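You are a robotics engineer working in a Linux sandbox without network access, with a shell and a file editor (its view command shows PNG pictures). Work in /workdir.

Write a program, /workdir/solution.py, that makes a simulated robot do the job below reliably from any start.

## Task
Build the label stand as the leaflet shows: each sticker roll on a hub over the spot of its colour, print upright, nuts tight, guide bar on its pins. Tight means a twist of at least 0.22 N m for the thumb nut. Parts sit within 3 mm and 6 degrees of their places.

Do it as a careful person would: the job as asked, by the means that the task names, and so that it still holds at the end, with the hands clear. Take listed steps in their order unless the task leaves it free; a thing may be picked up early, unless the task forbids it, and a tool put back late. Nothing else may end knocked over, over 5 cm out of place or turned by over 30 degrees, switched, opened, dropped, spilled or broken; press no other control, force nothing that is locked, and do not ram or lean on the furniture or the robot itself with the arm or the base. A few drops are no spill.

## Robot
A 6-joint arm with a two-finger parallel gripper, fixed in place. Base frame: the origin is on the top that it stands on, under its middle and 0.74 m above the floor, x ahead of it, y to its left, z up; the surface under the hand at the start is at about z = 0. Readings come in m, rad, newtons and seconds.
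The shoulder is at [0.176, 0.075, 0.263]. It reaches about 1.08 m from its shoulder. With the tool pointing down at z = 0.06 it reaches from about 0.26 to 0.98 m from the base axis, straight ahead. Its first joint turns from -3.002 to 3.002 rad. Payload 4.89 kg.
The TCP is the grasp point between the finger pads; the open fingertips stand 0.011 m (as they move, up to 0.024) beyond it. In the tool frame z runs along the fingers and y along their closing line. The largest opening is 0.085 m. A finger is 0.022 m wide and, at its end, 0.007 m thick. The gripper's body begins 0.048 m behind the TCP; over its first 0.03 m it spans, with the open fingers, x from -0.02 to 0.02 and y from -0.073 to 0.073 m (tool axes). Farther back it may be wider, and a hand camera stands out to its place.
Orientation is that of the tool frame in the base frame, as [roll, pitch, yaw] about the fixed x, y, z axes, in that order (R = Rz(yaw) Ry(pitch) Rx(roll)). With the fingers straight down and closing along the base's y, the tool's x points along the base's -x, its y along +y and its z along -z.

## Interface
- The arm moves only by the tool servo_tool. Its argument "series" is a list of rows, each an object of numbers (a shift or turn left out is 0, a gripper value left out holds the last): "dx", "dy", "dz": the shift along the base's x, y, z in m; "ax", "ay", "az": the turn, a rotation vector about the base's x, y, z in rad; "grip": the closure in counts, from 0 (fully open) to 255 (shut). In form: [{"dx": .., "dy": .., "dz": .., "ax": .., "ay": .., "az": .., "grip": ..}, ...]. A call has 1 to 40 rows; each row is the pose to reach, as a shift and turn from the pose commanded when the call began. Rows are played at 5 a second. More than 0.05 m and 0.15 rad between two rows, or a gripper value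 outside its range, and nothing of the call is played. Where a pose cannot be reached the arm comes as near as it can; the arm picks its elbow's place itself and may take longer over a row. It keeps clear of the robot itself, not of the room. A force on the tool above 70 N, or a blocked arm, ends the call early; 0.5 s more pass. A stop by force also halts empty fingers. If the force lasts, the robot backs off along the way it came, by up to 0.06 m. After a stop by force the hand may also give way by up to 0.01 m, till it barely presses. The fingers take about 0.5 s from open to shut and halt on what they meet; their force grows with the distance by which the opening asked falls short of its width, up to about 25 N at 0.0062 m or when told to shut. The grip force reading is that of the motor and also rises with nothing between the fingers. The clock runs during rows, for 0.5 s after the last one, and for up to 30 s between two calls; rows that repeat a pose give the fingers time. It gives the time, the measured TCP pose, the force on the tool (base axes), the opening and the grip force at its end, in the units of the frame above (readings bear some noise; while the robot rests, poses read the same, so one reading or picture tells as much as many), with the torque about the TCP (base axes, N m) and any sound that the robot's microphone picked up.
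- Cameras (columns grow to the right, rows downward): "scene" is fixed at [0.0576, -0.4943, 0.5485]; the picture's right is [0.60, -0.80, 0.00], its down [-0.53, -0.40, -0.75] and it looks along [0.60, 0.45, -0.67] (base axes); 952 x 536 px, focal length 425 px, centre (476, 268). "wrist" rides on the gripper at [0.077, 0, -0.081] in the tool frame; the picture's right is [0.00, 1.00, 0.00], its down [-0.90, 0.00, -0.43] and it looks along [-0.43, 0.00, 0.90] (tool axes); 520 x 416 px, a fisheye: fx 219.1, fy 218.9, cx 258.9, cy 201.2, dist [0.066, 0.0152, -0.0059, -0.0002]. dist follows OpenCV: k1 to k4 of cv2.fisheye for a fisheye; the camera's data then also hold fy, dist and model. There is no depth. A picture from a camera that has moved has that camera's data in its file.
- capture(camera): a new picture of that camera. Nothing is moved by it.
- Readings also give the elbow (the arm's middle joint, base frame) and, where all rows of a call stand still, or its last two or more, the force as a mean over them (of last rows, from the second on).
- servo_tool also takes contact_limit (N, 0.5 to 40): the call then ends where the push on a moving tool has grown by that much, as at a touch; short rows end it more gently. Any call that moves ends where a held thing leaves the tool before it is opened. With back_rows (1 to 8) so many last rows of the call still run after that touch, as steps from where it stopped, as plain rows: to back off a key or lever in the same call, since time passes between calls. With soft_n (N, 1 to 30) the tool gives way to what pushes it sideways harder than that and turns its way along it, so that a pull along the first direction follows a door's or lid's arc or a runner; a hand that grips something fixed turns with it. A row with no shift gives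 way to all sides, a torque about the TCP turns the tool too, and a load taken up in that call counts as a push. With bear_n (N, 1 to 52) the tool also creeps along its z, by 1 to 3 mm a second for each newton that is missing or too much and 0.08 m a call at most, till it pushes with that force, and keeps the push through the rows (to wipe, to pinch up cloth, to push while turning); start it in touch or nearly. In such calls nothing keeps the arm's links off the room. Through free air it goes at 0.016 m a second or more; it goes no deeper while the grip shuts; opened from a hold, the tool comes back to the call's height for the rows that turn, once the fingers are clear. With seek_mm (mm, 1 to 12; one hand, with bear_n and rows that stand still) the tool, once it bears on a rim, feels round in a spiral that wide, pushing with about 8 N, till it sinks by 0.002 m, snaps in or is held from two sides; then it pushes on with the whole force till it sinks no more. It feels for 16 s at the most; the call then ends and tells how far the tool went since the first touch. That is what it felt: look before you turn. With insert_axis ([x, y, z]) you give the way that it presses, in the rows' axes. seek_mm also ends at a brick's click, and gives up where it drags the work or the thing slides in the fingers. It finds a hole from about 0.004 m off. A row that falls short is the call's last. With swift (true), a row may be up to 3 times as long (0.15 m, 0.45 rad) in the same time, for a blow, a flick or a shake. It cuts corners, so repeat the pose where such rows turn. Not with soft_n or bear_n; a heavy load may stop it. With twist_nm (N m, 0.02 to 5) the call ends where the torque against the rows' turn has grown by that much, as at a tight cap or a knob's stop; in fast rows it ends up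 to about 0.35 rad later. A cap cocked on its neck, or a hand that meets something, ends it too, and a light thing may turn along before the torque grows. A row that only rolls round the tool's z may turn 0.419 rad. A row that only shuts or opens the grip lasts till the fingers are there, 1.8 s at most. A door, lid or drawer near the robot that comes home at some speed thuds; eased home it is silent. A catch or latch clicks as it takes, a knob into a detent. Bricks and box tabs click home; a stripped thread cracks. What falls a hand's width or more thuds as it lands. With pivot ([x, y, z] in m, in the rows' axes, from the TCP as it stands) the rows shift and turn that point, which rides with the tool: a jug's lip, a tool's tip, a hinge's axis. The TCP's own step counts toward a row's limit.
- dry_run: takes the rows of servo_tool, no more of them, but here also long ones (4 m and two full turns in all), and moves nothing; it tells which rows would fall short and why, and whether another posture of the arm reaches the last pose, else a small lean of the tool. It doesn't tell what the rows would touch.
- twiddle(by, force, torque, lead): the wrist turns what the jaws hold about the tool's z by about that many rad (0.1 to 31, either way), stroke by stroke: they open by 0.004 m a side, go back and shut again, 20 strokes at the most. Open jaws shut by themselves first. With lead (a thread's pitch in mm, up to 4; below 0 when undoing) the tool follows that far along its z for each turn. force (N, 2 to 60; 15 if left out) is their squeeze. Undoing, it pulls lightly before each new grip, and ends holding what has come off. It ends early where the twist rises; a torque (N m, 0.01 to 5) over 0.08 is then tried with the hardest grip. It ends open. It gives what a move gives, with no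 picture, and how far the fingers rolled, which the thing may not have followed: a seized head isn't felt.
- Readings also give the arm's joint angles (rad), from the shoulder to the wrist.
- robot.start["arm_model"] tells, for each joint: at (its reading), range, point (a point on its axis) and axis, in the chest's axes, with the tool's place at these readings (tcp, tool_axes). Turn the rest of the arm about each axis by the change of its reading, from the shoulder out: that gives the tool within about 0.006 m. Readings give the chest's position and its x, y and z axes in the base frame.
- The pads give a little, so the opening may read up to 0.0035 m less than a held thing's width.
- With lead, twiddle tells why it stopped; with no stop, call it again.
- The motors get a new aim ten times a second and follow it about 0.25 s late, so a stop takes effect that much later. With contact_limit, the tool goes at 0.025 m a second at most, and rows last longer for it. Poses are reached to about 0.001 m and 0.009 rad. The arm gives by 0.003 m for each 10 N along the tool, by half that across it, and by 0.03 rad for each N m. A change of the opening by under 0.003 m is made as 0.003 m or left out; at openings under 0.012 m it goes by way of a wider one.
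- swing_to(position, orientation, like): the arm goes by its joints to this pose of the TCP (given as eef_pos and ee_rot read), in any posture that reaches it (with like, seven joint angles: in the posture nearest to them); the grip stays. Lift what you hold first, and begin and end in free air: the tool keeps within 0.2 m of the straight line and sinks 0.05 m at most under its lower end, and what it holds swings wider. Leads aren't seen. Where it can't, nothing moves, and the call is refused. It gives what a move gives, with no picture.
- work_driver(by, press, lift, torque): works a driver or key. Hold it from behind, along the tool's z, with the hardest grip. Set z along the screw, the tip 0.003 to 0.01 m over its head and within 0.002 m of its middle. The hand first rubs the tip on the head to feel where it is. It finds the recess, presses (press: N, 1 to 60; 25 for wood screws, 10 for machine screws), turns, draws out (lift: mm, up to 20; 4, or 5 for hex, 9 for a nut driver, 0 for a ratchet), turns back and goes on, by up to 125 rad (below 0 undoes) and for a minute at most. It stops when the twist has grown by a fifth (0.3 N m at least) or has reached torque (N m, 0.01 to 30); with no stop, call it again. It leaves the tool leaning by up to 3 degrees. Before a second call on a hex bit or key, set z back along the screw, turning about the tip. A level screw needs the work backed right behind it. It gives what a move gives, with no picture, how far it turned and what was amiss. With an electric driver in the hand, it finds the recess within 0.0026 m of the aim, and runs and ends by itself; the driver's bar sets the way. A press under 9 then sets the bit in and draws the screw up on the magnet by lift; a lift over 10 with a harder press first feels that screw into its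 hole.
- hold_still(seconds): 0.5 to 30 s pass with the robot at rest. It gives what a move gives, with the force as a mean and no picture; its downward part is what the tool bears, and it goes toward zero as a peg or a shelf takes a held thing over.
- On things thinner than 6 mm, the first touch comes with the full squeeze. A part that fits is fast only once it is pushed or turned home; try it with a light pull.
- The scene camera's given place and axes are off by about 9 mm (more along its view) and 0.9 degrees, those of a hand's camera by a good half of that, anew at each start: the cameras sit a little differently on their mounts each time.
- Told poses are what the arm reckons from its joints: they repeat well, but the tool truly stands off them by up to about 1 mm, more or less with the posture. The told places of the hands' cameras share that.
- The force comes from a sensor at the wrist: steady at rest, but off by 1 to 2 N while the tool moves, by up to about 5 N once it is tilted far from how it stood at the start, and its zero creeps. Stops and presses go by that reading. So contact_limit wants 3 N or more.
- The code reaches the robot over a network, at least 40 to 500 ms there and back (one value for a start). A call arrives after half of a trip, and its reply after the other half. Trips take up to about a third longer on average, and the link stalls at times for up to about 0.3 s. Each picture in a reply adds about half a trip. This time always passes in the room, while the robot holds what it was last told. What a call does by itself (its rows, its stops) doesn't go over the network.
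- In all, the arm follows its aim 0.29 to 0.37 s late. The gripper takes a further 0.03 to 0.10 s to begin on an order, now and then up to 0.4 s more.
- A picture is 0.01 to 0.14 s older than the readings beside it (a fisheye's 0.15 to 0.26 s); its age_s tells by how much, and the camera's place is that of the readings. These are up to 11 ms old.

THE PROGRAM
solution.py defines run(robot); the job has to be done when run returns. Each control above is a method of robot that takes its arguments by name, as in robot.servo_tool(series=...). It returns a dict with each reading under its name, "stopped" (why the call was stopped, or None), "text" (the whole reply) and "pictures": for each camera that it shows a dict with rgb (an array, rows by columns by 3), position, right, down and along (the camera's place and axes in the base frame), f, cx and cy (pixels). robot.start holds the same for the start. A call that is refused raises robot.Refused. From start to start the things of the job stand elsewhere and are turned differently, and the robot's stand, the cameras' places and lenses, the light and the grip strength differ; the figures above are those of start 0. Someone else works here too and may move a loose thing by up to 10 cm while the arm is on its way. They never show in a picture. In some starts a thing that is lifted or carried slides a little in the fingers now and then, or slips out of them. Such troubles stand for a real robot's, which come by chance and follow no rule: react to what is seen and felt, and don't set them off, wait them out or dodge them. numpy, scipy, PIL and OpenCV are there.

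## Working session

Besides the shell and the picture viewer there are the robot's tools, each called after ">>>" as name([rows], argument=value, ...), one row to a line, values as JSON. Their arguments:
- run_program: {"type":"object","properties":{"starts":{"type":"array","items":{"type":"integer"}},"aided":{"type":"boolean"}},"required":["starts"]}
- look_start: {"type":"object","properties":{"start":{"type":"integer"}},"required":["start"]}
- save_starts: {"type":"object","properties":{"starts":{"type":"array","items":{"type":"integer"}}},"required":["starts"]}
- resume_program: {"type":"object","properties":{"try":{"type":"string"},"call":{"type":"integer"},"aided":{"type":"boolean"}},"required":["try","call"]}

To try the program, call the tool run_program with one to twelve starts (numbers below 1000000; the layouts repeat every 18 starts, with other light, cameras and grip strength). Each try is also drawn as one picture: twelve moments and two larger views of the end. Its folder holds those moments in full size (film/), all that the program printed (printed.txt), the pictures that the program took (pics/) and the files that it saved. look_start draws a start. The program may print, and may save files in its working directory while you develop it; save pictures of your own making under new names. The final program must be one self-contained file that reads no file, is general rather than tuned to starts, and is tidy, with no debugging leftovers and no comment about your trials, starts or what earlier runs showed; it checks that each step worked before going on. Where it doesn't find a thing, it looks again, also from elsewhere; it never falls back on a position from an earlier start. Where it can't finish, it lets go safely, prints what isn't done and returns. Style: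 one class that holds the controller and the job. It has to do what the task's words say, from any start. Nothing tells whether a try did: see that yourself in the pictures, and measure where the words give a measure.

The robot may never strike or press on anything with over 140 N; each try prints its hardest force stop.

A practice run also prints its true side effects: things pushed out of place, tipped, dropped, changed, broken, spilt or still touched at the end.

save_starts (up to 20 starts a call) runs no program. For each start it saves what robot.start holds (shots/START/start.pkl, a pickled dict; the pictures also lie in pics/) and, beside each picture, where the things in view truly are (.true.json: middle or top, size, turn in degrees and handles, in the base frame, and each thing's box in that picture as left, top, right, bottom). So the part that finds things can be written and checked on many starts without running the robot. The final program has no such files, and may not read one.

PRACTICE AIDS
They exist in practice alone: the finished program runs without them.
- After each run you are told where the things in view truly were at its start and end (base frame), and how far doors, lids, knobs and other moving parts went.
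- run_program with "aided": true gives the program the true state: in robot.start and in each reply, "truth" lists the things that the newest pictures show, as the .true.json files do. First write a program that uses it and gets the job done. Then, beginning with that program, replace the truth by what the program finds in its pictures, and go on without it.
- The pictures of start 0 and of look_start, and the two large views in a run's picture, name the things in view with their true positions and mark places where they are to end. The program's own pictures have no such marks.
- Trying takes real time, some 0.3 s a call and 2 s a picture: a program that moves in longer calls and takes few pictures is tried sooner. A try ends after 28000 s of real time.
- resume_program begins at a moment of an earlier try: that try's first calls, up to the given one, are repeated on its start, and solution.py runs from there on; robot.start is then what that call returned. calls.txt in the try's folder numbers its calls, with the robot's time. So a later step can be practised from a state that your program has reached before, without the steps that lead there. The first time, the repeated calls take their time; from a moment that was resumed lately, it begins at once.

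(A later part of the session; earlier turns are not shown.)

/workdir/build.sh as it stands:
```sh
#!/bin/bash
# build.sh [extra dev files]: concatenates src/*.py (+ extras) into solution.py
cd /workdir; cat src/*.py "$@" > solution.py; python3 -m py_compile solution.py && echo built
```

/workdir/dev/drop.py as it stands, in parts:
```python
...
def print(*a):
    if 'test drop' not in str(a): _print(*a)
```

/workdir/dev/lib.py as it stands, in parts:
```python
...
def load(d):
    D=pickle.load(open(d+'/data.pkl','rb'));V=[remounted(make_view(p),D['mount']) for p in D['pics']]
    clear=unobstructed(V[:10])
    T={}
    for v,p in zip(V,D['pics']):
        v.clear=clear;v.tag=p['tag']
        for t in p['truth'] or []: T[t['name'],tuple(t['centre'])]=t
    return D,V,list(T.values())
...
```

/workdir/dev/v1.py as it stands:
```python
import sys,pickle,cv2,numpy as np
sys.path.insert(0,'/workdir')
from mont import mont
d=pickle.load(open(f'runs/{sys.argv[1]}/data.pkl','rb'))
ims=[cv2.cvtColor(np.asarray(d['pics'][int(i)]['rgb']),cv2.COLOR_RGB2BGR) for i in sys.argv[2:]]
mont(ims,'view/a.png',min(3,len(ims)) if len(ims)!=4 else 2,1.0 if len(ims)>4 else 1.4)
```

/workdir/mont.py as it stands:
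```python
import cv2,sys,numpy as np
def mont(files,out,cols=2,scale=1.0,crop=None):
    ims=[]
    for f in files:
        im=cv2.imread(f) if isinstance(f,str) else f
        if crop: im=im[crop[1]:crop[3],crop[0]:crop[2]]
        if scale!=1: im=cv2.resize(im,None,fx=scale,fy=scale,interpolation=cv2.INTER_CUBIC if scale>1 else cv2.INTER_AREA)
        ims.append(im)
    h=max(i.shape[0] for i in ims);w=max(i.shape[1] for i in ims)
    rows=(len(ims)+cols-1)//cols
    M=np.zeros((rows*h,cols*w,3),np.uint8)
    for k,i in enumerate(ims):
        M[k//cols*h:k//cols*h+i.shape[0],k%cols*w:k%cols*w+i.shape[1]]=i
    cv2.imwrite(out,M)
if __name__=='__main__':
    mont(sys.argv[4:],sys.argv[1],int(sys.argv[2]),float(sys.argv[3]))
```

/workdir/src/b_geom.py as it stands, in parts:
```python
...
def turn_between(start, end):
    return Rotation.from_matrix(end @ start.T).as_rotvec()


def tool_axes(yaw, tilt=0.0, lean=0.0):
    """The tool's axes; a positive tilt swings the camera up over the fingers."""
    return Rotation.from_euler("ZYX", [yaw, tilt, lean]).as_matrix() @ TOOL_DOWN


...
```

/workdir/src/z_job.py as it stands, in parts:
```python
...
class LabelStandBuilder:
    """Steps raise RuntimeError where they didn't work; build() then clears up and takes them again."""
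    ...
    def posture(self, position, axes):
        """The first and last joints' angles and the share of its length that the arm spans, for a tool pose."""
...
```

View /workdir/view/a.png

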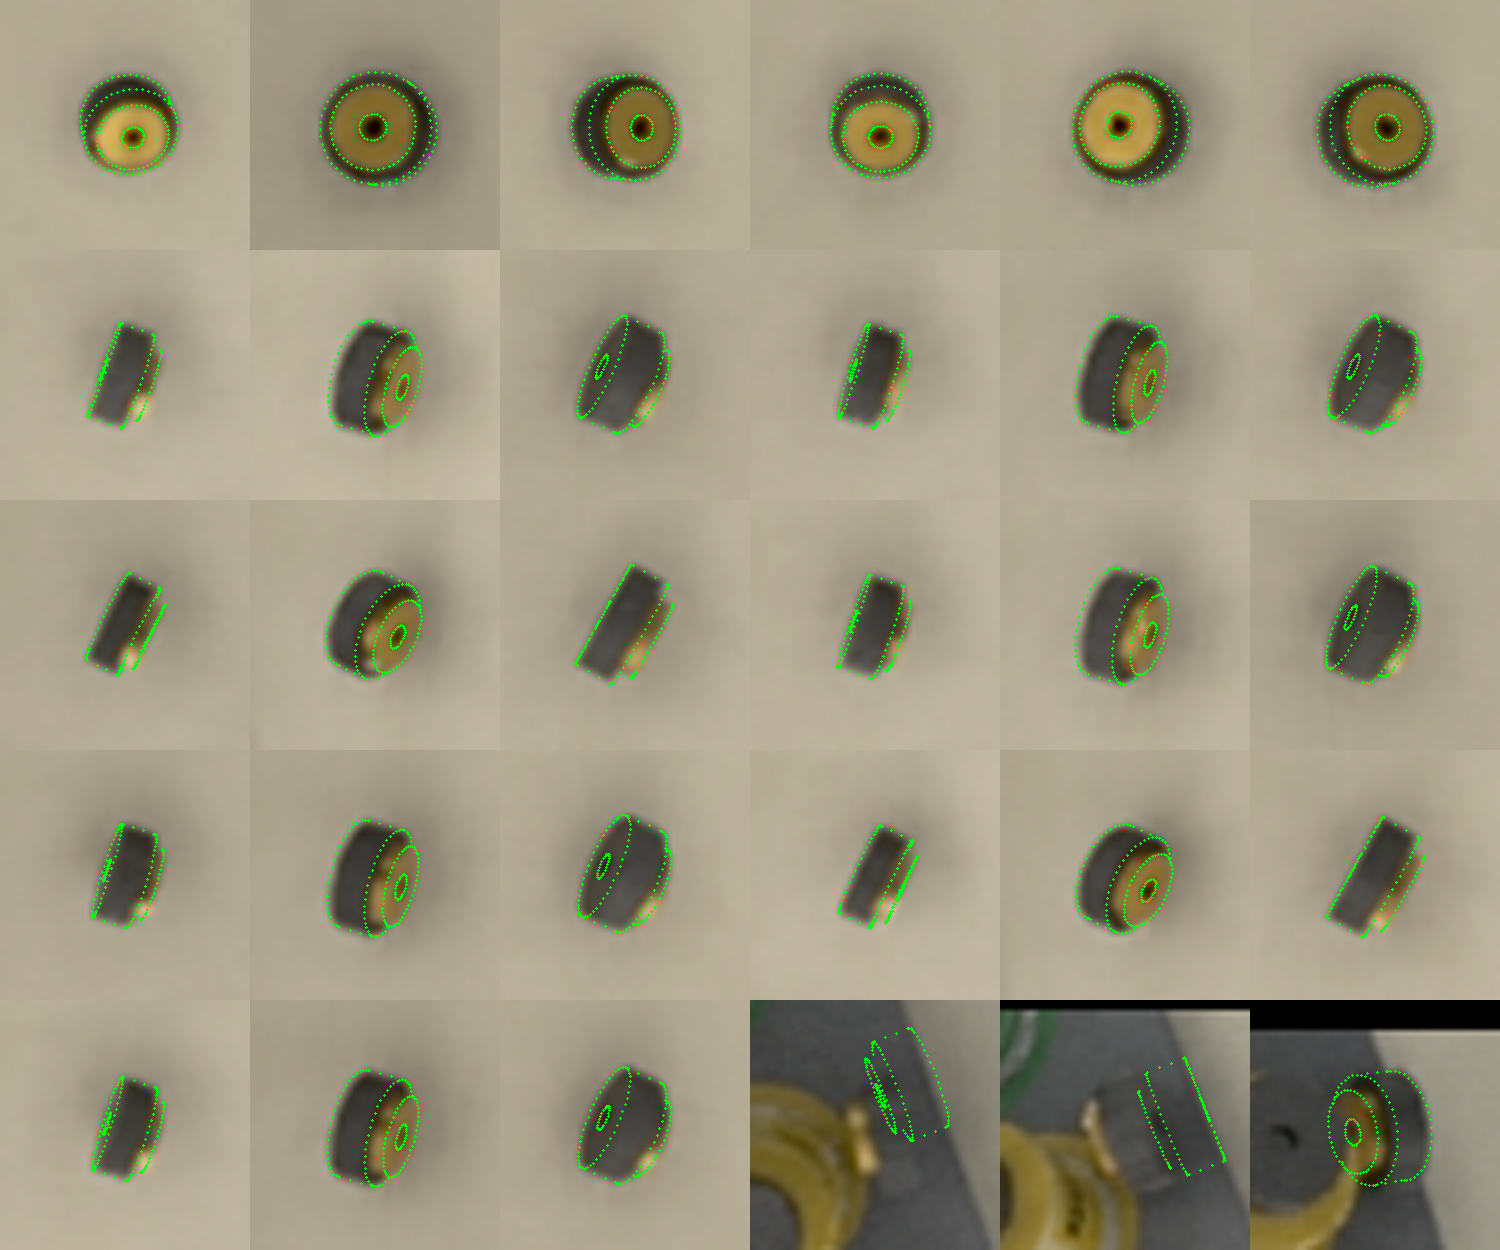

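```bash
cd /workdir && grep -n "out of reach" -B3 runs/011_start8/log.txt | cut -c1-330 | head -8; n=$(grep -n "DROP guide" runs/011_start8/log.txt | tail -1 | cut -d: -f1); sed -n "$n,\$p" runs/011_start8/log.txt | grep -v "look_from\|hover_over\|follow_stand" | awk '!/^  #/ || /stopped/' | cut -c1-175 | head -70
```

```text
584-  #403 capture pic116
585-= search [roll red o[425.7 735.2  31.4] z[ 0.742 -0.665 -0.083] s0.63, [, , ]]  TRUE [('roll', [0.441, 0.722, 0.027], 90)]
586-> hover_over roll red o[425.7 735.2  31.4] z[ 0.742 -0.665 -0.083] s0.63
587:  #404 t774.2 servo  [535.2 692.2 309.3] [81.2  8.1 -0.1] F [-0.3, 0.2, 0.2] op 0.0852  {'out of reach, approached as far as the arm can': 'row 5 (row 5: joint 3 at its end (1 is at the shoulder); short by 0.009 m and 0.105 rad)'}
--
607-  #416 capture pic120
608-= search [roll red o[425.9 736.2  28.7] z[ 0.736 -0.673 -0.068] s0.66, [, , ]]  TRUE [('roll', [0.441, 0.722, 0.027], 90)]
609-> hover_over roll red o[425.9 736.2  28.7] z[ 0.736 -0.673 -0.068] s0.66
DROP guide bar [0.087 0.028 0.   ]
!! fit test drop
> fit guide bar 1
= height_on_stand None 
> retrieve guide bar None
= search [guide bar  o[359.5 607.5   7.6] z[0.994 0.098 0.054] s0.94, [, , ]]  TRUE [(' bar', [0.369, 0.609, 0.009], 90)]
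> grip guide bar  o[359.8 607.5   7.3] z[0.993 0.097 0.068] s0.94
> set_down
> carry_over [ 0.1318  0.5674 -0.0002]
  #720 t1855.2 servo {'contact_limit': 5.0} [131.7 575.6  26.1] [-90.9  -0.2   0.1] F [1.2, 0.3, -1.7] op 0.018 stopped in row 34: the force on the tool changed by as much as 
> tip_bar_over
= search [guide bar  o[128.4 567.3   7.5] z[ 0.999 -0.024  0.041] s0.87, [, , ]]  TRUE [(' bar', [0.138, 0.568, 0.009], 90)]
> grip guide bar  o[128.6 567.3   7.4] z[ 0.999 -0.024  0.043] s0.87
> set_down
> carry_over [ 0.1318  0.5674 -0.0002]
  #749 t1920.1 servo {'contact_limit': 5.0} [131.4 560.1  25.8] [89.3  0.   0.1] F [0.7, 0.4, -1.0] op 0.018 stopped in row 34: the force on the tool changed by as much as was
> tip_bar_over
= search [guide bar  o[119.  568.8   7.3] z[ 0.998 -0.017  0.053] s0.86, [, , ]]  TRUE [(' bar', [0.128, 0.569, 0.009], 90)]
> grip guide bar  o[119.6 568.7   6.6] z[ 0.997 -0.017  0.079] s0.85
> set_down
> carry_over [ 0.1318  0.5674 -0.0002]
  #777 t1981.6 servo {'contact_limit': 5.0} [131.9 559.   24.7] [88.9  0.5 -0.4] F [0.8, 0.4, -0.6] op 0.018 stopped in row 34: the force on the tool changed by as much as was
> tip_bar_over
= search [guide bar  o[120.8 568.2   7.5] z[ 0.999 -0.022  0.029] s0.87, [, , ]]  TRUE [(' bar', [0.13, 0.569, 0.009], 90)]
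> grip guide bar  o[121.1 568.1   7.1] z[ 0.999 -0.022  0.037] s0.86
> set_down
> carry_over [ 0.1318  0.5674 -0.0002]
  #805 t2042.3 servo {'contact_limit': 5.0} [132.3 560.5  24.7] [88.6  0.4  0.2] F [0.9, 0.3, -1.7] op 0.018 stopped in row 34: the force on the tool changed by as much as was
> tip_bar_over
= search [guide bar  o[123.1 568.4   6.5] z[ 0.998 -0.024  0.063] s0.85, [, , ]]  TRUE [(' bar', [0.132, 0.569, 0.009], 90)]
> grip guide bar  o[123.3 568.5   6.5] z[ 0.998 -0.025  0.061] s0.86
> set_down
> carry_over [ 0.1318  0.5674 -0.0002]
  #833 t2103.1 servo {'contact_limit': 5.0} [131.9 560.3  24.4] [89.4  1.2 -0.2] F [1.3, 0.7, -0.3] op 0.018 stopped in row 34: the force on the tool changed by as much as was
> tip_bar_over
= search [guide bar  o[120.6 569.6   7.1] z[ 0.997 -0.013  0.079] s0.86, [, , ]]  TRUE [(' bar', [0.129, 0.57, 0.009], 90)]
> grip guide bar  o[120.4 569.5   7.4] z[ 0.998 -0.013  0.062] s0.86
> set_down
> carry_over [ 0.1318  0.5674 -0.0002]
  #861 t2163.2 servo {'contact_limit': 5.0} [131.8 558.8  24.9] [88.7  0.8  0.3] F [1.2, 0.1, -1.1] op 0.018 stopped in row 34: the force on the tool changed by as much as was
> tip_bar_over
!! retrieve the guide bar could not be stood up
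!! fit the guide bar could not be stood up
> fit guide bar 1
= height_on_stand None 
> retrieve guide bar None
= search [guide bar  o[121.5 568.3   6.7] z[ 0.996 -0.023  0.084] s0.88, [, , ]]  TRUE [(' bar', [0.13, 0.568, 0.009], 90)]
> grip guide bar  o[121.7 568.3   6.4] z[ 0.997 -0.023  0.074] s0.89
> set_down
> carry_over [ 0.1318  0.5674 -0.0002]
  #893 t2228.7 servo {'contact_limit': 5.0} [131.9 559.5  24.9] [89.2  1.5 -0.3] F [1.4, 0.5, -0.4] op 0.018 stopped in row 34: the force on the tool changed by as much as was
> tip_bar_over
= search [guide bar  o[120.6 568.6   6.9] z[ 0.996 -0.016  0.083] s0.85, [, , ]]  TRUE [(' bar', [0.13, 0.569, 0.009], 90)]
> grip guide bar  o[120.5 568.7   7.1] z[ 0.997 -0.016  0.07 ] s0.86
> set_down
  #919 t2280.6 servo  [132.1 560.7 149. ] [89.2  0.7  0.3] F [1.2, 0.9, 0.2] op 0.0 stopped in row 7: the held thing left the tool; the commanded pose is  
!! set_down the guide bar slipped out of the fingers
= search [guide bar  o[129.8 569.1   8.1] z[0.993 0.057 0.1  ] s0.90, [, , ]]  TRUE [(' bar', [0.139, 0.569, 0.009], 90)]
> grip guide bar  o[129.6 567.9   7.2] z[0.996 0.055 0.068] s0.89
> set_down
> carry_over [ 0.1318  0.5674 -0.0002]
  #941 t2331.8 servo {'contact_limit': 5.0} [131.6 560.1  25.4] [89.   0.1 -0.2] F [1.2, 0.8, -1.5] op 0.018 stopped in row 34: the force on the tool changed by as much as was
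> tip_bar_over
= search [guide bar  o[121.6 568.4   6.1] z[ 0.997 -0.02   0.076] s0.82, [, , ]]  TRUE [(' bar', [0.13, 0.569, 0.009], 90)]
> grip guide bar  o[121.3 568.3   6.8] z[ 0.999 -0.021  0.047] s0.84
> set_down
> carry_over [ 0.1318  0.5674 -0.0002]
  #969 t2392.8 servo {'contact_limit': 5.0} [131.7 559.9  24.3] [89.1  0.5  0.2] F [1.2, 1.1, -1.3] op 0.018 stopped in row 34: the force on the tool changed by as much as was
> tip_bar_over
= search [guide bar  o[122.2 568.7   8.1] z[ 0.998 -0.019  0.064] s0.85, [, , ]]  TRUE [(' bar', [0.131, 0.569, 0.009], 90)]
```

```bash
cd /workdir && n=$(grep -n "shoulders" runs/011_start8/log.txt | head -1 | cut -d: -f1); sed -n "$((n-28)),$((n+20))p" runs/011_start8/log.txt | cut -c1-175 | grep -v capture
```

```text
> set_down
  #1023 t2504.7 servo  [133.2 558.6 150.5] [88.8  0.7 -0.3] F [1.0, 1.0, -1.6] op 0.018  
> carry_over [ 0.1318  0.5674 -0.0002]
  #1024 t2506.2 servo  [131.6 559.5 150.2] [88.8  1.4 -0.2] F [0.8, 0.8, -1.5] op 0.018  
  #1025 t2513.7 servo {'contact_limit': 5.0} [131.8 559.8  26.2] [88.8  1.1 -0.1] F [1.0, 1.6, 0.2] op 0.018 stopped in row 34: the force on the tool changed by as much as was
  #1026 t2515.1 servo  [131.8 559.8  25.8] [88.8  1.6 -0.1] F [1.2, 1.3, 0.9] op 0.0324  
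> tip_bar_over
  #1027 t2516.5 servo  [131.8 559.8  25.7] [88.8  1.6 -0.1] F [1.1, 1.1, 0.8] op 0.0604  
  #1028 t2518.3 servo  [111.4 560.   32.6] [88.9  0.6  0.2] F [1.1, 1.1, 0.7] op 0.0604  
  #1029 t2520.7 servo  [101.9 560.1  36.4] [88.9  0.6  0.1] F [0.8, 1.0, 0.6] op 0.0604  
  #1030 t2523.5 servo  [ 85.9 560.8  36.5] [88.9  0.6  0.2] F [1.2, 1.1, 1.0] op 0.0604  
  #1031 t2525.5 servo  [ 85.3 560.1 134.3] [88.9  0.6  0.2] F [0.9, 1.1, 0.4] op 0.0604  
  #1032 t2526.9 servo  [ 85.2 560.  134.1] [88.9  0.4 -0.1] F [1.2, 1.2, 0.1] op 0.0852  
!! retrieve the guide bar could not be stood up
!! fit the guide bar could not be stood up
  #1033 t2528.1 servo  [ 85.2 560.  134.2] [88.9  0.4 -0.1] F [0.8, 1.4, 0.0] op 0.0852  
> fit guide bar 1
  #1034 t2530.2 servo  [227.5 578.4 134.4] [88.9  0.4 -0.1] F [1.2, 1.1, 0.4] op 0.0852  
  #1035 t2531.4 servo  [227.4 578.5 134.4] [88.9  0.4 -0.1] F [1.0, 1.2, 0.7] op 0.0852  
= follow_stand True [281.68 577.96  -0.23] 88.78
= height_on_stand 0.0031928642553908475 
> press_bar_home
  #1037 t2533.6 servo  [227.4 578.5 134.4] [88.9  0.4 -0.1] F [0.8, 1.2, 0.2] op 0.0  
  #1038 t2535.3 servo  [226.3 536.  134.3] [88.9  0.4 -0.1] F [1.3, 1.4, 0.4] op 0.0  
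  #1039 t2536.7 servo  [226.4 536.4 108. ] [88.9  0.4 -0.1] F [1.2, 1.3, 0.6] op 0.0  
  #1040 t2539.9 servo {'contact_limit': 5.0} [226.6 536.3  63.1] [88.9  0.4 -0.1] F [1.1, 1.1, 0.9] op 0.0  
!! press_bar_home the guide bar doesn't lie on its pins' shoulders
!! fit the guide bar doesn't lie on its pins' shoulders
  #1041 t2541.7 servo  [226.7 536.3 134.8] [88.9  0.4 -0.1] F [0.9, 1.2, 0.4] op 0.0  
  #1042 t2543.5 servo  [226.7 536.4 134.7] [88.9  0.4 -0.1] F [1.1, 1.3, 0.3] op 0.0852  
> fit guide bar 1
  #1043 t2545.2 servo  [227.6 578.6 134.2] [88.9  0.4 -0.1] F [1.0, 1.2, 1.0] op 0.0852  
  #1044 t2546.4 servo  [227.6 578.5 134.2] [88.9  0.4 -0.1] F [0.8, 1.0, 0.6] op 0.0852  
= follow_stand True [281.69 577.86  -0.23] 89.01
= height_on_stand 0.006378186460944384 
> retrieve guide bar None
> look_from_three_sides [0.1318 0.5598 0.0262]
  #1046 t2549.0 servo  [227.7 578.8 309.6] [88.9  0.4 -0.1] F [1.1, 1.3, 0.6] op 0.0852  
  #1047 t2551.2 servo  [117.6 446.2 309. ] [83.   0.5 -0.2] F [1.2, 1.4, 0.7] op 0.0852  
  #1049 t2554.0 servo  [  6.5 683.  308.9] [83.   0.6 -0.2] F [1.3, 1.5, 0.3] op 0.0852  
  #1051 t2557.0 servo  [284.9 647.  309.5] [83.   0.5 -0.2] F [0.8, 1.3, 0.8] op 0.0852  
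= search [guide bar  o[119.1 568.7   7.4] z[ 0.999 -0.024  0.048] s0.86, [, , ]]  TRUE [(' bar', [0.129, 0.569, 0.009], 90)]
> hover_over guide bar  o[119.1 568.7   7.4] z[ 0.999 -0.024  0.048] s0.86
```

```bash
cd /workdir && grep -v "^  #" runs/012_start14/log.txt | grep "fetch\|hover\|grip\|survey\|!!" | cut -c1-120; python3 dev/held.py '012_*' | tail -30
```

```text
> fetch hub None
> hover_over hub  o[638.6 -45.4  -0.4] z[0. 0. 1.] s0.82
> grip hub  o[638.4 -45.5  -0.4] z[0. 0. 1.] s0.82
> hover_over hub  o[ 784.7 -221.7   -0.4] z[0. 0. 1.] s0.74
> grip hub  o[ 784.5 -222.1   -0.4] z[0. 0. 1.] s0.85
> fetch hub None
> hover_over hub  o[ 810.3 -332.1   -0.4] z[0. 0. 1.] s0.91
> grip hub  o[ 810.6 -331.1   -0.4] z[0. 0. 1.] s0.85
> fetch hub None
> survey False
> hover_over hub  o[594.5  24.6  -0.4] z[0. 0. 1.] s0.82
> grip hub  o[593.7  24.2  -0.4] z[0. 0. 1.] s0.83
> fetch roll green
> hover_over roll green o[391.4  21.1  -0.4] z[0. 0. 1.] s0.88
> grip roll green o[391.4  20.9  -0.4] z[0. 0. 1.] s0.85
> fetch roll yellow
> hover_over roll yellow o[ 263.6 -326.1   -0.4] z[0. 0. 1.] s0.93
> grip roll yellow o[ 263.  -325.9   -0.4] z[0. 0. 1.] s0.81
> fetch roll red
> hover_over roll red o[ 312.3 -124.6   -0.4] z[0. 0. 1.] s0.74
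> grip roll red o[ 311.6 -122.8   -0.4] z[0. 0. 1.] s0.85
> survey False
> hover_over roll red o[ 312.1 -123.9   -0.4] z[0. 0. 1.] s0.75
> grip roll red o[ 312.  -123.    -0.4] z[0. 0. 1.] s0.85
> survey False
> hover_over roll red o[ 311.7 -123.6   -0.4] z[0. 0. 1.] s0.70
> grip roll red o[ 312.  -123.    -0.4] z[0. 0. 1.] s0.78
> survey False
> hover_over roll red o[ 311.8 -123.5   -0.4] z[0. 0. 1.] s0.83
> grip roll red o[ 311.9 -123.4   -0.4] z[0. 0. 1.] s0.86
> fetch nut None
> hover_over nut  o[ 272.3 -201.1   -0.4] z[0. 0. 1.] s0.88
> grip nut  o[ 271.7 -200.7   -0.4] z[0. 0. 1.] s0.82
> fetch nut None
> hover_over nut  o[387.6 -68.5  -0.4] z[0. 0. 1.] s0.91
> grip nut  o[387.8 -69.2  -0.4] z[0. 0. 1.] s0.80
> fetch nut None
> hover_over nut  o[555.8 -77.7  -0.4] z[0. 0. 1.] s0.88
> grip nut  o[555.6 -78.1  -0.4] z[0. 0. 1.] s0.84
> fetch guide bar None
> hover_over guide bar  o[ 539.4 -343.3   -0.4] z[0. 0. 1.] s0.97
> grip guide bar  o[ 538.8 -343.4   -0.4] z[0. 0. 1.] s0.98
  p62 nut o[ 4.2  0.1 30. ] s0.00 err[ 0.8  0.5 -0.1] tilt 0.1/0.0
012_start12 {'hub': [1.5, 0.7, 1.9, -0.0], 'roll': [0.9, 0.8, 0.4, -0.0], 'nut': [1.1, 1.4, 1.5, -0.0], 'guid': [0.7, 0.9, 0.5, -0.9]}
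  p13 hub o[ 1.3 -0.3 46.3] s0.84 err[-0.7 -0.1  0.2] tilt 1.8/1.0
  p54 the nut slipped out of the fingers
  p132 no loose nut is to be seen
  p184 seek op 0.0367 stopped in row 3: it sank and bears again, or is held from two sides;  {'the tool went since the fir
012_start13 {'hub': [2.2, 1.5, 2.0, -0.0], 'roll': [0.9, 0.9, 0.3, -0.0], 'nut': [1.1, 1.1, 0.2, -0.0], 'guid': [0.6, 2.4, 0.6, -0.8]}
  p15 hub o[ 2.6 -0.3 34.2] s0.73 err[-2.2  0.   1.5] tilt 2.0/0.0
  p15 seek op 0.0234 stopped in row 3: it sank and bears again, or is held from two sides;  {'the tool went since the fir
012_start14 {'hub': [1.2, 0.8, 0.1, -0.0], 'roll': [0.9, 0.9, 0.3, -0.0], 'nut': [1.3, 1.1, 0.2, -0.0], 'guid': [1.1, 2.3, 0.7, -0.8]}
  p72 roll o[ 0.3 -0.6 41.8] s0.00 err[ 0.6 -0.5 -0.5] tilt 0.0/0.0
012_start15 {'hub': [1.5, 0.9, 0.4, -0.0], 'roll': [1.1, 0.7, 0.2, -0.0], 'nut': [1.9, 1.0, 0.1, -0.0], 'guid': [1.0, 3.0, 1.6, -0.8]}
  p81 the guide bar slipped out of the fingers
  p89 guide bar o[-7.4 -0.2 32.5] s0.84 err[ 0.5  0.5 -3. ] tilt 1.3/0.0
012_start16 {'hub': [0.7, 1.0, 0.4, -0.0], 'roll': [1.0, 0.7, 0.3, -0.0], 'nut': [0.8, 0.8, 0.3, -0.0], 'guid': [0.8, 2.1, 1.3, -0.8]}
  p55 nut o[-5.9  0.  29.8] s0.00 err[-0.4 -0.5  0.1] tilt 0.1/0.0
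012_start17 {'hub': [0.9, 0.4, 0.2, -0.0], 'roll': [1.6, 0.8, 0.1, -0.0], 'nut': [0.9, 0.6, 0.2, -0.0], 'guid': [0.6, 0.6, 0.3, -0.8]}
  p65 seek op 0.0367 stopped in row 3: it sank and bears again, or is held from two sides;  {'the tool went since the fir
012_start20 {'hub': [2.1, 1.0, 0.2, -0.0], 'roll': [1.3, 1.2, 0.4, -0.0], 'nut': [1.6, 0.8, 0.3, -0.0], 'guid': [1.0, 2.6, 0.9, -0.9]}
  p35 roll o[-0.6  0.2 36.7] s0.89 err[-0.1 -0.8  0.7] tilt 0.1/0.0
  p49 roll o[-0.8  0.3 35. ] s0.96 err[ 0.1 -0.6  0.9] tilt 1.2/1.0
  p81 guide bar o[-7.4 -0.2 31.4] s0.96 err[ 0.7 -0.7 -2.6] tilt 0.1/1.0
012_start21 {'hub': [1.1, 0.9, 0.3, -0.0], 'roll': [1.2, 0.7, 0.2, -0.0], 'nut': [0.8, 0.6, 0.5, -0.0], 'guid': [0.4, 0.9, 1.0, -0.7]}
012_start22 {'hub': [1.5, 0.5, 0.4, -0.0], 'roll': [1.7, 0.6, 0.7, -0.0], 'nut': [1.7, 0.4, 0.5, -0.0], 'guid': [1.1, 1.1, 1.2, -0.8]}
  p57 seek op 0.0372 stopped in row 3: it sank and bears again, or is held from two sides;  {'the tool went since the fir
012_start25 {'hub': [2.6, 1.1, 0.8, -0.0], 'roll': [1.3, 1.5, 0.4, -0.0], 'nut': [0.9, 0.9, 0.2, -0.0], 'guid': [0.8, 0.8, 0.8, -0.8]}
  p21 hub o[-0.7 -0.1 36.7] s0.00 err[ 2.1 -1.6 -0.5] tilt 0.3/1.0
  p22 hub o[ 1.4  0.1 36.2] s0.79 err[-0.3  0.   0.1] tilt 0.2/1.0
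  p41 the roll slipped out of the fingers
  p88 guide bar o[-7.9 -0.1 32.4] s0.90 err[ 0.1 -0.2 -0.8] tilt 0.2/1.0
```

```bash
cd /workdir && n=$(grep -n "fetch roll red" runs/012_start14/log.txt | head -1 | cut -d: -f1); sed -n "$n,$((n+16))p" runs/012_start14/log.txt | cut -c1-200; n=$(grep -n "> grip roll red" runs/012_start14/log.txt | tail -1 | cut -d: -f1); sed -n "$n,$((n+12))p" runs/012_start14/log.txt | cut -c1-200;  n=$(grep -n "> grip hub" runs/012_start14/log.txt | head -1 | cut -d: -f1); sed -n "$n,$((n+9))p" runs/012_start14/log.txt | cut -c1-200
```

```text
> fetch roll red
> hover_over roll red o[ 312.3 -124.6   -0.4] z[0. 0. 1.] s0.74
  #165 t267.6 servo  [ 311.8 -124.6  135.1] [-90.1   0.3  -0.1] F [0.7, 0.2, -0.1] op 0.0849  
  #166 capture pic51
> grip roll red o[ 311.6 -122.8   -0.4] z[0. 0. 1.] s0.85
  #167 t269.1 servo  [ 311.9 -124.7  135.1] [-90.1   0.3  -0.1] F [0.6, 0.1, -0.2] op 0.0679  
  #168 t270.4 servo  [ 311.2 -122.8  135.3] [-90.1   0.3  -0.1] F [0.7, 0.0, 0.2] op 0.0679  
  #169 t274.3 servo {'contact_limit': 5.0} [ 311.3 -123.    71.3] [-90.1   0.4  -0.1] F [0.3, -0.2, 0.0] op 0.0679  
  #170 capture pic52
  #171 t275.8 servo  [ 311.3 -123.    71.4] [-90.1   0.3  -0.1] F [0.3, 0.3, 0.2] op 0.0679  
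  #172 t278.1 servo {'contact_limit': 5.0} [ 311.3 -123.    44.8] [-90.1   0.4  -0.1] F [0.1, -0.3, 0.4] op 0.0679  {'out of reach, approached as far as the arm can': "row 8 (row 8: the arm would meet
  #173 t280.0 servo  [ 311.2 -122.   134.8] [-90.1   0.2   0.1] F [0.5, 0.1, -1.0] op 0.0679  
  #174 t281.3 servo  [ 311.6 -123.   134.8] [-90.1   0.2   0.1] F [0.2, 0.1, -0.5] op 0.0849  
> survey False
  #175 t282.4 servo  [ 311.6 -123.   134.8] [-90.1   0.2   0.1] F [0.0, 0.2, -0.3] op 0.0849  
  #176 t284.5 servo  [ 311.8 -122.5  309.8] [-90.1   0.2   0.1] F [0.2, -0.5, -0.4] op 0.0849  
  #177 t287.6 servo  [ 403.9 -106.9  309.9] [-17.   0.   0.] F [0.5, 0.3, 0.0] op 0.0849  
> grip roll red o[ 311.9 -123.4   -0.4] z[0. 0. 1.] s0.86
  #230 t380.6 servo  [ 312.2 -123.3  134.5] [67.6  0.  -0.1] F [0.4, 0.2, -0.2] op 0.0679  
  #231 t381.9 servo  [ 312.2 -123.3  134.5] [67.6  0.  -0.1] F [0.2, 0.7, -0.1] op 0.0679  
  #232 t385.9 servo {'contact_limit': 5.0} [ 312.3 -123.6   71.5] [67.6  0.  -0. ] F [0.0, 0.2, 0.0] op 0.0679  
  #233 capture pic70
  #234 t387.3 servo  [ 312.3 -123.5   71.5] [67.6  0.  -0.1] F [0.8, 0.1, 0.3] op 0.0679  
  #235 t389.8 servo {'contact_limit': 5.0} [ 311.9 -122.9   41.4] [67.6  0.  -0. ] F [-0.1, 0.2, -1.0] op 0.0679  {'out of reach, approached as far as the arm can': "row 9 (row 9: the arm would meet t
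  #236 t391.3 servo  [ 311.9 -122.9   41.4] [67.5  0.  -0. ] F [0.1, -0.3, -0.5] op 0.0536  
  #237 capture pic71
  #238 t393.5 servo  [ 312.1 -123.   146.3] [67.6  0.  -0. ] F [0.0, -0.5, -1.6] op 0.0536  
  #239 capture pic72
= measure_held None roll red o[ 0.3 -0.6 41.8] z[-0. -0. -1.] s0.00 tilt0.0 TRUE d[ 0.6 -0.5 -0.5] tilt0
> carry_over [ 0.6156 -0.2327  0.0166]
> grip hub  o[638.4 -45.5  -0.4] z[0. 0. 1.] s0.82
  #26 t48.7 servo  [638.8 -45.7 135.1] [-0.1  0.  -0.1] F [0.5, 0.3, 0.3] op 0.0372  
  #27 t50.0 servo  [638.8 -45.7 135.1] [-0.1  0.  -0.1] F [0.5, 0.5, 0.3] op 0.0372  
  #28 t53.8 servo {'contact_limit': 5.0} [638.5 -45.5  75.5] [-0.1  0.  -0.1] F [0.3, -0.1, 0.4] op 0.0372  
  #29 capture pic11
  #30 t55.6 servo  [638.4 -45.4 135. ] [-0.1  0.1 -0.1] F [0.5, 0.2, -0.4] op 0.0372  
  #31 t57.1 servo  [638.4 -45.4 135. ] [-0.1  0.1 -0.1] F [0.3, -0.2, -0.1] op 0.0853  
> hover_over hub  o[ 784.7 -221.7   -0.4] z[0. 0. 1.] s0.74
  #32 t59.7 servo  [ 784.6 -222.   134.7] [-0.2  0.1 -0.1] F [0.1, 0.0, 0.6] op 0.0853  
  #33 capture pic12
```

```bash
cd /workdir && grep -h "out of reach" runs/01[012]_*/log.txt | cut -c1-330 | awk 'NR<=1 || /#172|#235/'; grep -c "out of reach" runs/012_*/log.txt | tr '\n' ' '; grep -n "roll yellow o\[ 263" -A7 runs/012_start14/log.txt | tail -8 | cut -c1-150; python3 - <<'E'
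import pickle,glob,json,numpy as np
s=pickle.load(open('shots/14/start.pkl','rb'));print(s['arm_model']);print(s['joint angles'],s['elbow'])
for k in range(18):
    T={}
    for f in glob.glob(f'shots/{k}/**/*.true.json',recursive=True):
        d=json.load(open(f));d=d if isinstance(d,list) else d.get('things',d)
        for t in d:
            if t['name'] in('roll hub','sticker roll','thumb nut','guide bar'): T[tuple(t.get('centre') or t.get('middle'))]=t['name']
    print(k,sorted((round(float(np.hypot(*c[:2])),3),n[-4:]) for c,n in T.items())[:2],end='; ')
E
python3 dev/v1.py 012_start14 10 11 52
```

```text
  #468 t1125.9 servo  [232.3 -56.5 310.2] [-16.8  -0.2   0.1] F [0.5, -0.5, -0.7] op 0.0852  {'out of reach, approached as far as the arm can': "row 16 (row 16: the arm would meet the robot's body; short by 0.013 m and 0.0 rad)"}
  #172 t278.1 servo {'contact_limit': 5.0} [ 311.3 -123.    44.8] [-90.1   0.4  -0.1] F [0.1, -0.3, 0.4] op 0.0679  {'out of reach, approached as far as the arm can': "row 8 (row 8: the arm would meet the robot's body; short by 0.005 m and 0.0 rad)"}
  #235 t389.8 servo {'contact_limit': 5.0} [ 311.9 -122.9   41.4] [67.6  0.  -0. ] F [-0.1, 0.2, -1.0] op 0.0679  {'out of reach, approached as far as the arm can': "row 9 (row 9: the arm would meet the robot's body; short by 0.006 m and 0.0 rad)"}
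runs/012_start10/log.txt:0 runs/012_start11/log.txt:0 runs/012_start12/log.txt:0 runs/012_start13/log.txt:0 runs/012_start14/log.txt:4 runs/012_start15/log.txt:0 runs/012_start16/log.txt:0 runs/012_start17/log.txt:0 runs/012_start20/log.txt:0 runs/012_start21/log.txt:0 runs/012_start22/log.txt:0 runs/012_start25/log.txt:0 226:> grip roll yellow o[ 263.  -325.9   -0.4] z[0. 0. 1.] s0.81
227-  #143 t231.2 servo  [ 262.5 -326.6  135.1] [59.9 -8.6 -0.1] F [0.1, -0.2, 0.2] op 0.0685  
228-  #144 t232.6 servo  [ 262.5 -326.6  135.1] [59.9 -8.6 -0.1] F [0.6, -0.2, 0.2] op 0.0685  
229-  #145 t236.5 servo {'contact_limit': 5.0} [ 262.5 -327.1   73.1] [59.9 -8.6 -0.1] F [0.0, -0.7, -0.1] op 0.0685  
230-  #146 capture pic45
231-  #147 t237.9 servo  [ 262.5 -327.    73.2] [59.9 -8.6 -0.1] F [-0.1, -0.3, -0.1] op 0.0685  
232-  #148 t240.8 servo {'contact_limit': 5.0} [ 262.8 -326.5   33.5] [59.9 -8.6 -0.1] F [0.3, -0.3, -0.4] op 0.0685  
233-  #149 t242.8 servo  [ 262.7 -326.3   32.8] [59.9 -8.6 -0.1] F [0.0, -0.1, -0.3] op 0.0536  
{'at': [-0.16319, 0.1028, 0.0, 1.82963, 1.93278, 1.57097, -0.16406], 'range': [[-2.96706, 2.96706], [-1.65806, 1.95477], [0.0, 0.0], [0.03491, 2.86234], [-1.15192, 4.76475], [-2.96706, 2.96706], [-3.05433, 3.05433]], 'point': [[0.06, 0.0, 0.0], [0.0824, 0.1362, 0.0], [0.0824, 0.1362, 0.0], [0.1042, -0.0002, 0.4228], [0.4659, -0.0597, 0.2841], [0.4866, 0.0656, 0.2841], [0.5853, 0.0493, 0.1841]], 'axis': [[0.0, 0.0, 1.0], [0.1625, 0.9867, 0.0], [0.0, 0.0, 0.0], [0.1625, 0.9867, 0.0], [-0.1625, -0.9867, 0.0], [-0.9867, 0.1625, -0.0003], [0.0003, -0.0002, -1.0]], 'slides': [False, False, False, False, False, False, False], 'tcp': [0.5853, 0.0493, 0.0421], 'tool_axes': [[-1.0, -0.0009, -0.0003], [-0.0009, 1.0, -0.0002], [0.0003, -0.0002, -1.0]]}
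[-0.164, 0.103, 0.0, 1.829, 1.932, 1.571, -0.164] [0.104, 0.0002, 0.6861]
0 [(0.502, ' nut'), (0.551, 'roll')]; 1 [(0.443, 'roll'), (0.501, ' nut')]; 2 [(0.518, ' nut'), (0.52, 'roll')]; 3 [(0.42, ' nut'), (0.514, 'roll')]; 4 [(0.517, 'roll'), (0.562, ' nut')]; 5 [(0.408, 'roll'), (0.479, 'roll')]; 6 [(0.364, 'roll'), (0.409, 'roll')]; 7 [(0.316, 'roll'), (0.387, 'roll')]; 8 [(0.33, 'roll'), (0.413, ' nut')]; 9 [(0.353, 'roll'), (0.377, ' nut')]; 10 [(0.344, 'roll'), (0.422, 'roll')]; 11 [(0.391, ' nut'), (0.453, ' nut')]; 12 [(0.528, ' nut'), (0.621, ' nut')]; 13 [(0.464, 'roll'), (0.597, ' nut')]; 14 [(0.335, 'roll'), (0.338, ' nut')]; 15 [(0.486, 'roll'), (0.564, ' nut')]; 16 [(0.396, ' nut'), (0.461, 'roll')]; 17 [(0.449, 'roll'), (0.464, 'roll')]; 
```

View /workdir/view/a.png

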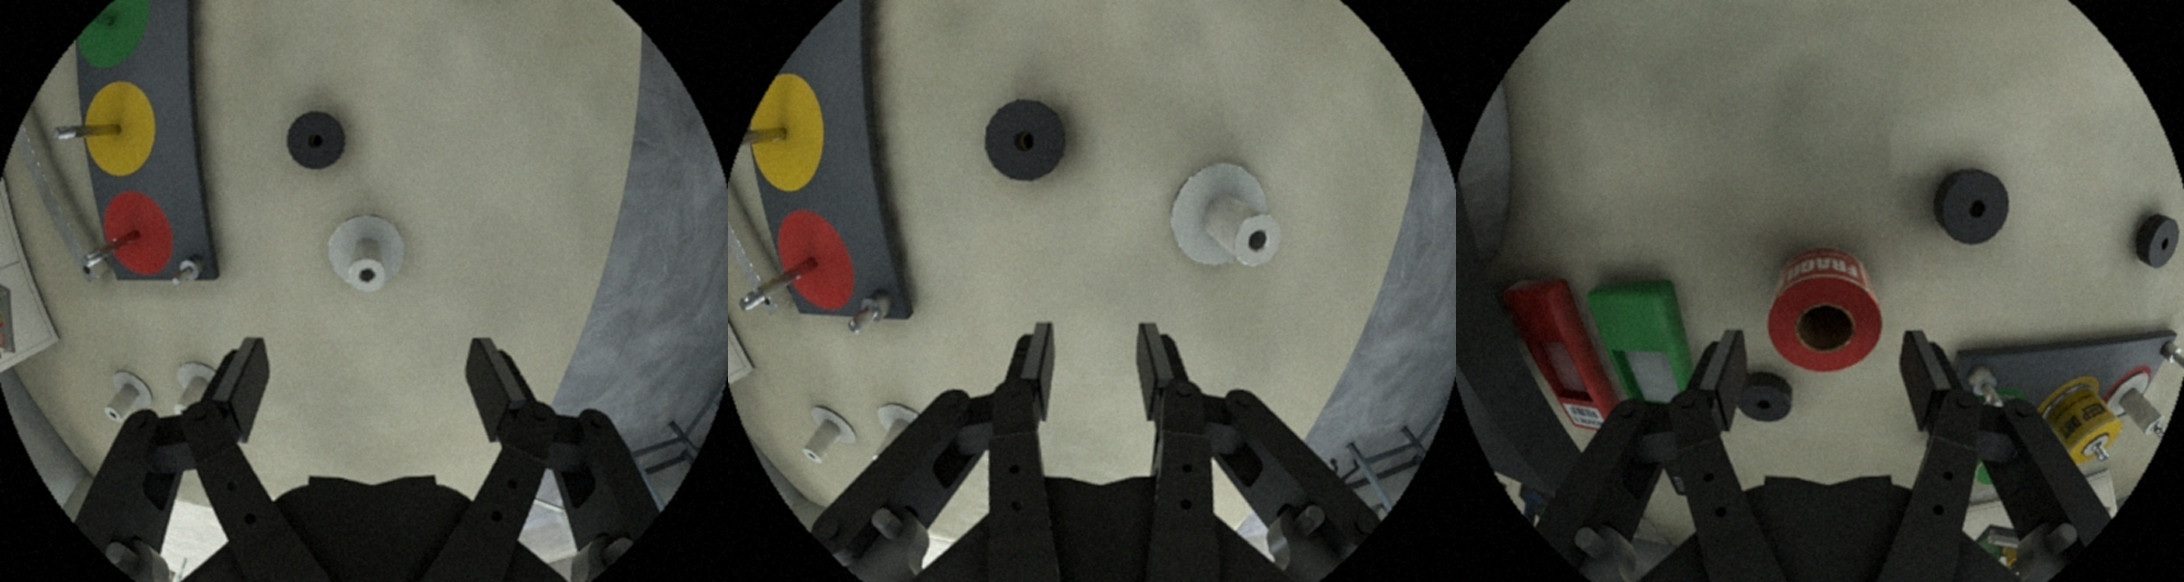

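```bash
cd /workdir && cat > dev/dry.py <<'E'

def run(robot):
    j=LabelStandBuilder(robot);out=[]
    def rows(poses): return [dict(zip(("dx", "dy", "dz", "ax", "ay", "az"),map(float, np.r_[p - j.aim, turn_between(j.aim_axes, a)]))) for p,a in poses]
    for p,a in [((.312,-.123,.033),tool_axes(-1.57)),((.412,-.123,.033),tool_axes(-1.57)),((.312,-.123,.033),tool_axes(-0.4,0.3))]:
        r=robot.dry_run(series=rows([(np.r_[p[:2],.135],a),(np.array(p),a)]))
        print({k:v for k,v in r.items()})
    for z in (0.025,0.135,0.31):
      for tilt in (0,0.15,0.3,-0.3):
        for yaw in (0,1.57):
          for d in np.arange(0.36,0.1,-0.01):
            p=np.r_[j.arm.root[:2]+[d,0],z];a=tool_axes(yaw,tilt)
            r=robot.dry_run(series=rows([(np.r_[p[:2],max(z,.135)],a),(p,a)]))
            if 'short' in r['text']: break
          P=j.posture(p,a)
          out.append(f"z{z} tilt{tilt} yaw{yaw} d{d:.2f} stretch{P.stretch:.3f} fe{(P.forearm_end-j.arm.root).round(3)} {r['text'][:150]}")
    open('o.txt','w').write('\n'.join(out))
E
./build.sh dev/dry.py
```

```text
built
```

>>> run_program(starts=[14], aided=true)

```text
start 14: the program ran to its end; ended at 18 s after 361 calls; force stops 0; side effects: none; picture: runs/013_start14/film.png
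truly, at the start (base frame, m): roll hub middle [0.784, -0.221, 0.023], turned -91.0 degrees; sticker roll middle [0.312, -0.123, 0.02], turned -167.0 degrees; roll hub middle [0.638, -0.045, 0.023], turned 45.0 degrees; sticker roll middle [0.263, -0.326, 0.02], turned 55.0 degrees; roll hub middle [0.81, -0.331, 0.023], turned 49.0 degrees; sticker roll middle [0.392, 0.021, 0.02], turned -173.0 degrees; guide bar middle [0.539, -0.344, 0.009], turned 21.0 degrees; thumb nut middle [0.556, -0.078, 0.009], turned 67.0 degrees; thumb nut middle [0.388, -0.069, 0.009], turned 151.0 degrees; thumb nut middle [0.272, -0.201, 0.009], turned 133.0 degrees; label stand base middle [0.53, -0.22, 0.037], turned -180.0 degrees
truly, at the end (base frame, m): roll hub middle [0.784, -0.221, 0.023], turned -91.0 degrees; sticker roll middle [0.312, -0.123, 0.02], turned -167.0 degrees; roll hub middle [0.638, -0.045, 0.023], turned 45.0 degrees; sticker roll middle [0.263, -0.326, 0.02], turned 55.0 degrees; roll hub middle [0.81, -0.331, 0.023], turned 49.0 degrees; sticker roll middle [0.392, 0.021, 0.02], turned -173.0 degrees; guide bar middle [0.539, -0.344, 0.009], turned 21.0 degrees; thumb nut middle [0.556, -0.078, 0.009], turned 67.0 degrees; thumb nut middle [0.388, -0.069, 0.009], turned 151.0 degrees; thumb nut middle [0.272, -0.201, 0.009], turned 133.0 degrees; label stand base middle [0.53, -0.22, 0.037], turned -180.0 degrees
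, 'centre': [0.392, 0.021, 0.02], 'size': [0.054, 0.054, 0.04], 'yaw': -173.0, 'tilt': 0, 'foot_top_z': [0.0, 0.04]}, {'name': 'guide bar', 'centre': [0.539, -0.344, 0.009], 'size': [0.248, 0.018, 0.018], 'yaw': 21.0, 'tilt': 0, 'foot_top_z': [0.0, 0.018]}, {'name': 'thumb nut', 'centre': [0.556, -0.078, 0.009], 'size': [0.038, 0.038, 0.018], 'yaw': 67.0, 'tilt': 0, 'foot_top_z': [0.0, 0.018]}, {'name': 'thumb nut', 'centre': [0.388, -0.069, 0.009], 'size': [0.038, 0.038, 0.018], 'yaw': 151.0, 'tilt': 0, 'foot_top_z': [0.0, 0.018]}, {'name': 'thumb nut', 'centre': [0.272, -0.201, 0.009], 'size': [0.038, 0.038, 0.018], 'yaw': 133.0, 'tilt': 0, 'foot_top_z': [0.0, 0.018]}, {'name': 'label stand base', 'centre': [0.53, -0.22, 0.037], 'size': [0.256, 0.108, 0.073], 'yaw': -180.0, 'tilt': 0, 'foot_top_z': [0.0, 0.073]}], 'pictures': {}}
{'stopped': None, 'text': 'every row is in reach', 'every row is in reach': '', 'truth': [{'name': 'roll hub', 'centre': [0.784, -0.221, 0.023], 'size': [0.058, 0.058, 0.046], 'yaw': -91.0, 'tilt': 0, 'foot_top_z': [0.0, 0.046]}, {'name': 'sticker roll', 'centre': [0.312, -0.123, 0.02], 'size': [0.054, 0.054, 0.04], 'yaw': -167.0, 'tilt': 0, 'foot_top_z': [0.0, 0.04]}, {'name': 'roll hub', 'centre': [0.638, -0.045, 0.023], 'size': [0.058, 0.058, 0.046], 'yaw': 45.0, 'tilt': 0, 'foot_top_z': [0.0, 0.046]}, {'name': 'sticker roll', 'centre': [0.263, -0.326, 0.02], 'size': [0.054, 0.054, 0.04], 'yaw': 55.0, 'tilt': 0, 'foot_top_z': [0.0, 0.04]}, {'name': 'roll hub', 'centre': [0.81, -0.331, 0.023], 'size': [0.058, 0.058, 0.046], 'yaw': 49.0, 'tilt': 0, 'foot_top_z': [0.0, 0.046]}, {'name': 'sticker roll', 'centre': [0.392, 0.021, 0.02], 'size': [0.054, 0.054, 0.04], 'yaw': -173.0, 'tilt': 0, 'foot_top_z': [0.0, 0.04]}, {'name': 'guide bar', 'centre':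 [0.539, -0.344, 0.009], 'size': [0.248, 0.018, 0.018], 'yaw': 21.0, 'tilt': 0, 'foot_top_z': [0.0, 0.018]}, {'name': 'thumb nut', 'centre': [0.556, -0.078, 0.009], 'size': [0.038, 0.038, 0.018], 'yaw': 67.0, 'tilt': 0, 'foot_top_z': [0.0, 0.018]}, {'name': 'thumb nut', 'centre': [0.388, -0.069, 0.009], 'size': [0.038, 0.038, 0.018], 'yaw': 151.0, 'tilt': 0, 'foot_top_z': [0.0, 0.018]}, {'name': 'thumb nut', 'centre': [0.272, -0.201, 0.009], 'size': [0.038, 0.038, 0.018], 'yaw': 133.0, 'tilt': 0, 'foot_top_z': [0.0, 0.018]}, {'name': 'label stand base', 'centre': [0.53, -0.22, 0.037], 'size': [0.256, 0.108, 0.073], 'yaw': -180.0, 'tilt': 0, 'foot_top_z': [0.0, 0.073]}], 'pictures': {}}
```

```bash
cd /workdir && cat runs/013_start14/o.txt | cut -c1-200
```

```text
z0.025 tilt0 yaw0 d0.28 stretch0.179 fe[ 0.128 -0.07   0.004] would fall short: row 2 (row 2: the arm would meet the robot's body; short by 0.021 m and 0.0 rad; no clear posture reaches the last pose 
z0.025 tilt0 yaw1.57 d0.28 stretch0.179 fe[ 0.128 -0.07   0.004] would fall short: row 2 (row 2: the arm would meet the robot's body; short by 0.021 m and 0.0 rad; no clear posture reaches the last po
z0.025 tilt0.15 yaw0 d0.24 stretch0.175 fe[ 0.124 -0.069  0.015] would fall short: row 2 (row 2: the arm would meet the robot's body; short by 0.024 m and 0.0 rad; no clear posture reaches the last po
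z0.025 tilt0.15 yaw1.57 d0.28 stretch0.182 fe[ 0.139 -0.053 -0.004] would fall short: row 2 (row 2: the arm would meet the robot's body; short by 0.02 m and 0.0 rad; no clear posture reaches the last 
z0.025 tilt0.3 yaw0 d0.20 stretch0.172 fe[ 0.121 -0.069  0.019] would fall short: row 2 (row 2: the arm would meet the robot's body; short by 0.043 m and 0.0 rad; no clear posture reaches the last pos
z0.025 tilt0.3 yaw1.57 d0.27 stretch0.179 fe[ 0.141 -0.035 -0.014] would fall short: row 2 (row 2: the arm would meet the robot's body; short by 0.046 m and 0.0 rad; no clear posture reaches the last 
z0.025 tilt-0.3 yaw0 d0.35 stretch0.185 fe[ 0.129 -0.071 -0.033] would fall short: row 2 (row 2: the arm would meet the robot's body; short by 0.066 m and 0.0 rad; another posture of the arm reaches t
z0.025 tilt-0.3 yaw1.57 d0.26 stretch0.168 fe[ 0.096 -0.097  0.015] would fall short: row 2 (row 2: the arm would meet the robot's body; short by 0.055 m and 0.0 rad; no clear posture reaches the last
z0.135 tilt0 yaw0 d0.24 stretch0.185 fe[ 0.082 -0.055  0.114] would fall short: row 1 (row 1: the arm would meet the robot's body; short by 0.003 m and 0.0 rad; no clear posture reaches the last pose 
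z0.135 tilt0 yaw1.57 d0.23 stretch0.176 fe[ 0.071 -0.051  0.114] would fall short: row 1, 2 (row 1: the arm would meet the robot's body; short by 0.009 m and 0.035 rad; no clear posture reaches the la
z0.135 tilt0.15 yaw0 d0.19 stretch0.182 fe[ 0.067 -0.049  0.124] would fall short: row 1, 2 (row 1: the arm would meet the robot's body; short by 0.006 m and 0.0 rad; no clear posture reaches the last
z0.135 tilt0.15 yaw1.57 d0.24 stretch0.180 fe[ 0.093 -0.043  0.105] would fall short: row 1, 2 (row 1: the arm would meet the robot's body; short by 0.005 m and 0.017 rad; no clear posture reaches the
z0.135 tilt0.3 yaw0 d0.15 stretch0.184 fe[ 0.063 -0.048  0.127] would fall short: row 1, 2 (row 1: the arm would meet the robot's body; short by 0.006 m and 0.0 rad; no clear posture reaches the last 
z0.135 tilt0.3 yaw1.57 d0.24 stretch0.180 fe[ 0.108 -0.03   0.095] would fall short: row 1, 2 (row 1: the arm would meet the robot's body; short by 0.005 m and 0.017 rad; no clear posture reaches the 
z0.135 tilt-0.3 yaw0 d0.32 stretch0.168 fe[ 0.095 -0.061  0.078] would fall short: row 1, 2 (row 1: the arm would meet the robot's body; short by 0.008 m and 0.017 rad; no clear posture reaches the la
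z0.135 tilt-0.3 yaw1.57 d0.21 stretch0.185 fe[ 0.045 -0.066  0.128] would fall short: row 1, 2 (row 1: the arm would meet the robot's body; short by 0.006 m and 0.017 rad; no clear posture reaches the
z0.31 tilt0 yaw0 d0.17 stretch0.354 fe[ 0.003 -0.004  0.289] would fall short: row 1, 2 (row 1: the arm would meet the robot's body; short by 0.011 m and 0.0 rad; no clear posture reaches the last pos
z0.31 tilt0 yaw1.57 d0.17 stretch0.354 fe[ 0.003 -0.004  0.289] would fall short: row 1, 2 (row 1: the arm would meet the robot's body; short by 0.008 m and 0.035 rad; no clear posture reaches the las
z0.31 tilt0.15 yaw0 d0.16 stretch0.368 fe[ 0.032 -0.03   0.297] would fall short: row 1, 2 (row 1: the arm would meet the robot's body; short by 0.004 m and 0.0 rad; no clear posture reaches the last 
z0.31 tilt0.15 yaw1.57 d0.14 stretch0.340 fe[-0.027  0.036  0.274] would fall short: row 1, 2 (row 1: the arm would meet the robot's body; short by 0.009 m and 0.035 rad; no clear posture reaches the 
z0.31 tilt0.3 yaw0 d0.14 stretch0.378 fe[ 0.051 -0.042  0.302] would fall short: row 1, 2 (row 1: the arm would meet the robot's body; short by 0.008 m and 0.0 rad; no clear posture reaches the last p
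z0.31 tilt0.3 yaw1.57 d0.13 stretch0.322 fe[-0.028  0.02   0.261] would fall short: row 1, 2 (row 1: the arm would meet the robot's body; short by 0.014 m and 0.052 rad; no clear posture reaches the l
z0.31 tilt-0.3 yaw0 d0.21 stretch0.341 fe[-0.016  0.063  0.271] would fall short: row 1, 2 (row 1: the arm would meet the robot's body; short by 0.004 m and 0.0 rad; no clear posture reaches the last 
z0.31 tilt-0.3 yaw1.57 d0.20 stretch0.381 fe[ 0.035 -0.058  0.304] would fall short: row 1, 2 (row 1: the arm would meet the robot's body; short by 0.011 m and 0.052 rad; no clear posture reaches the 
```

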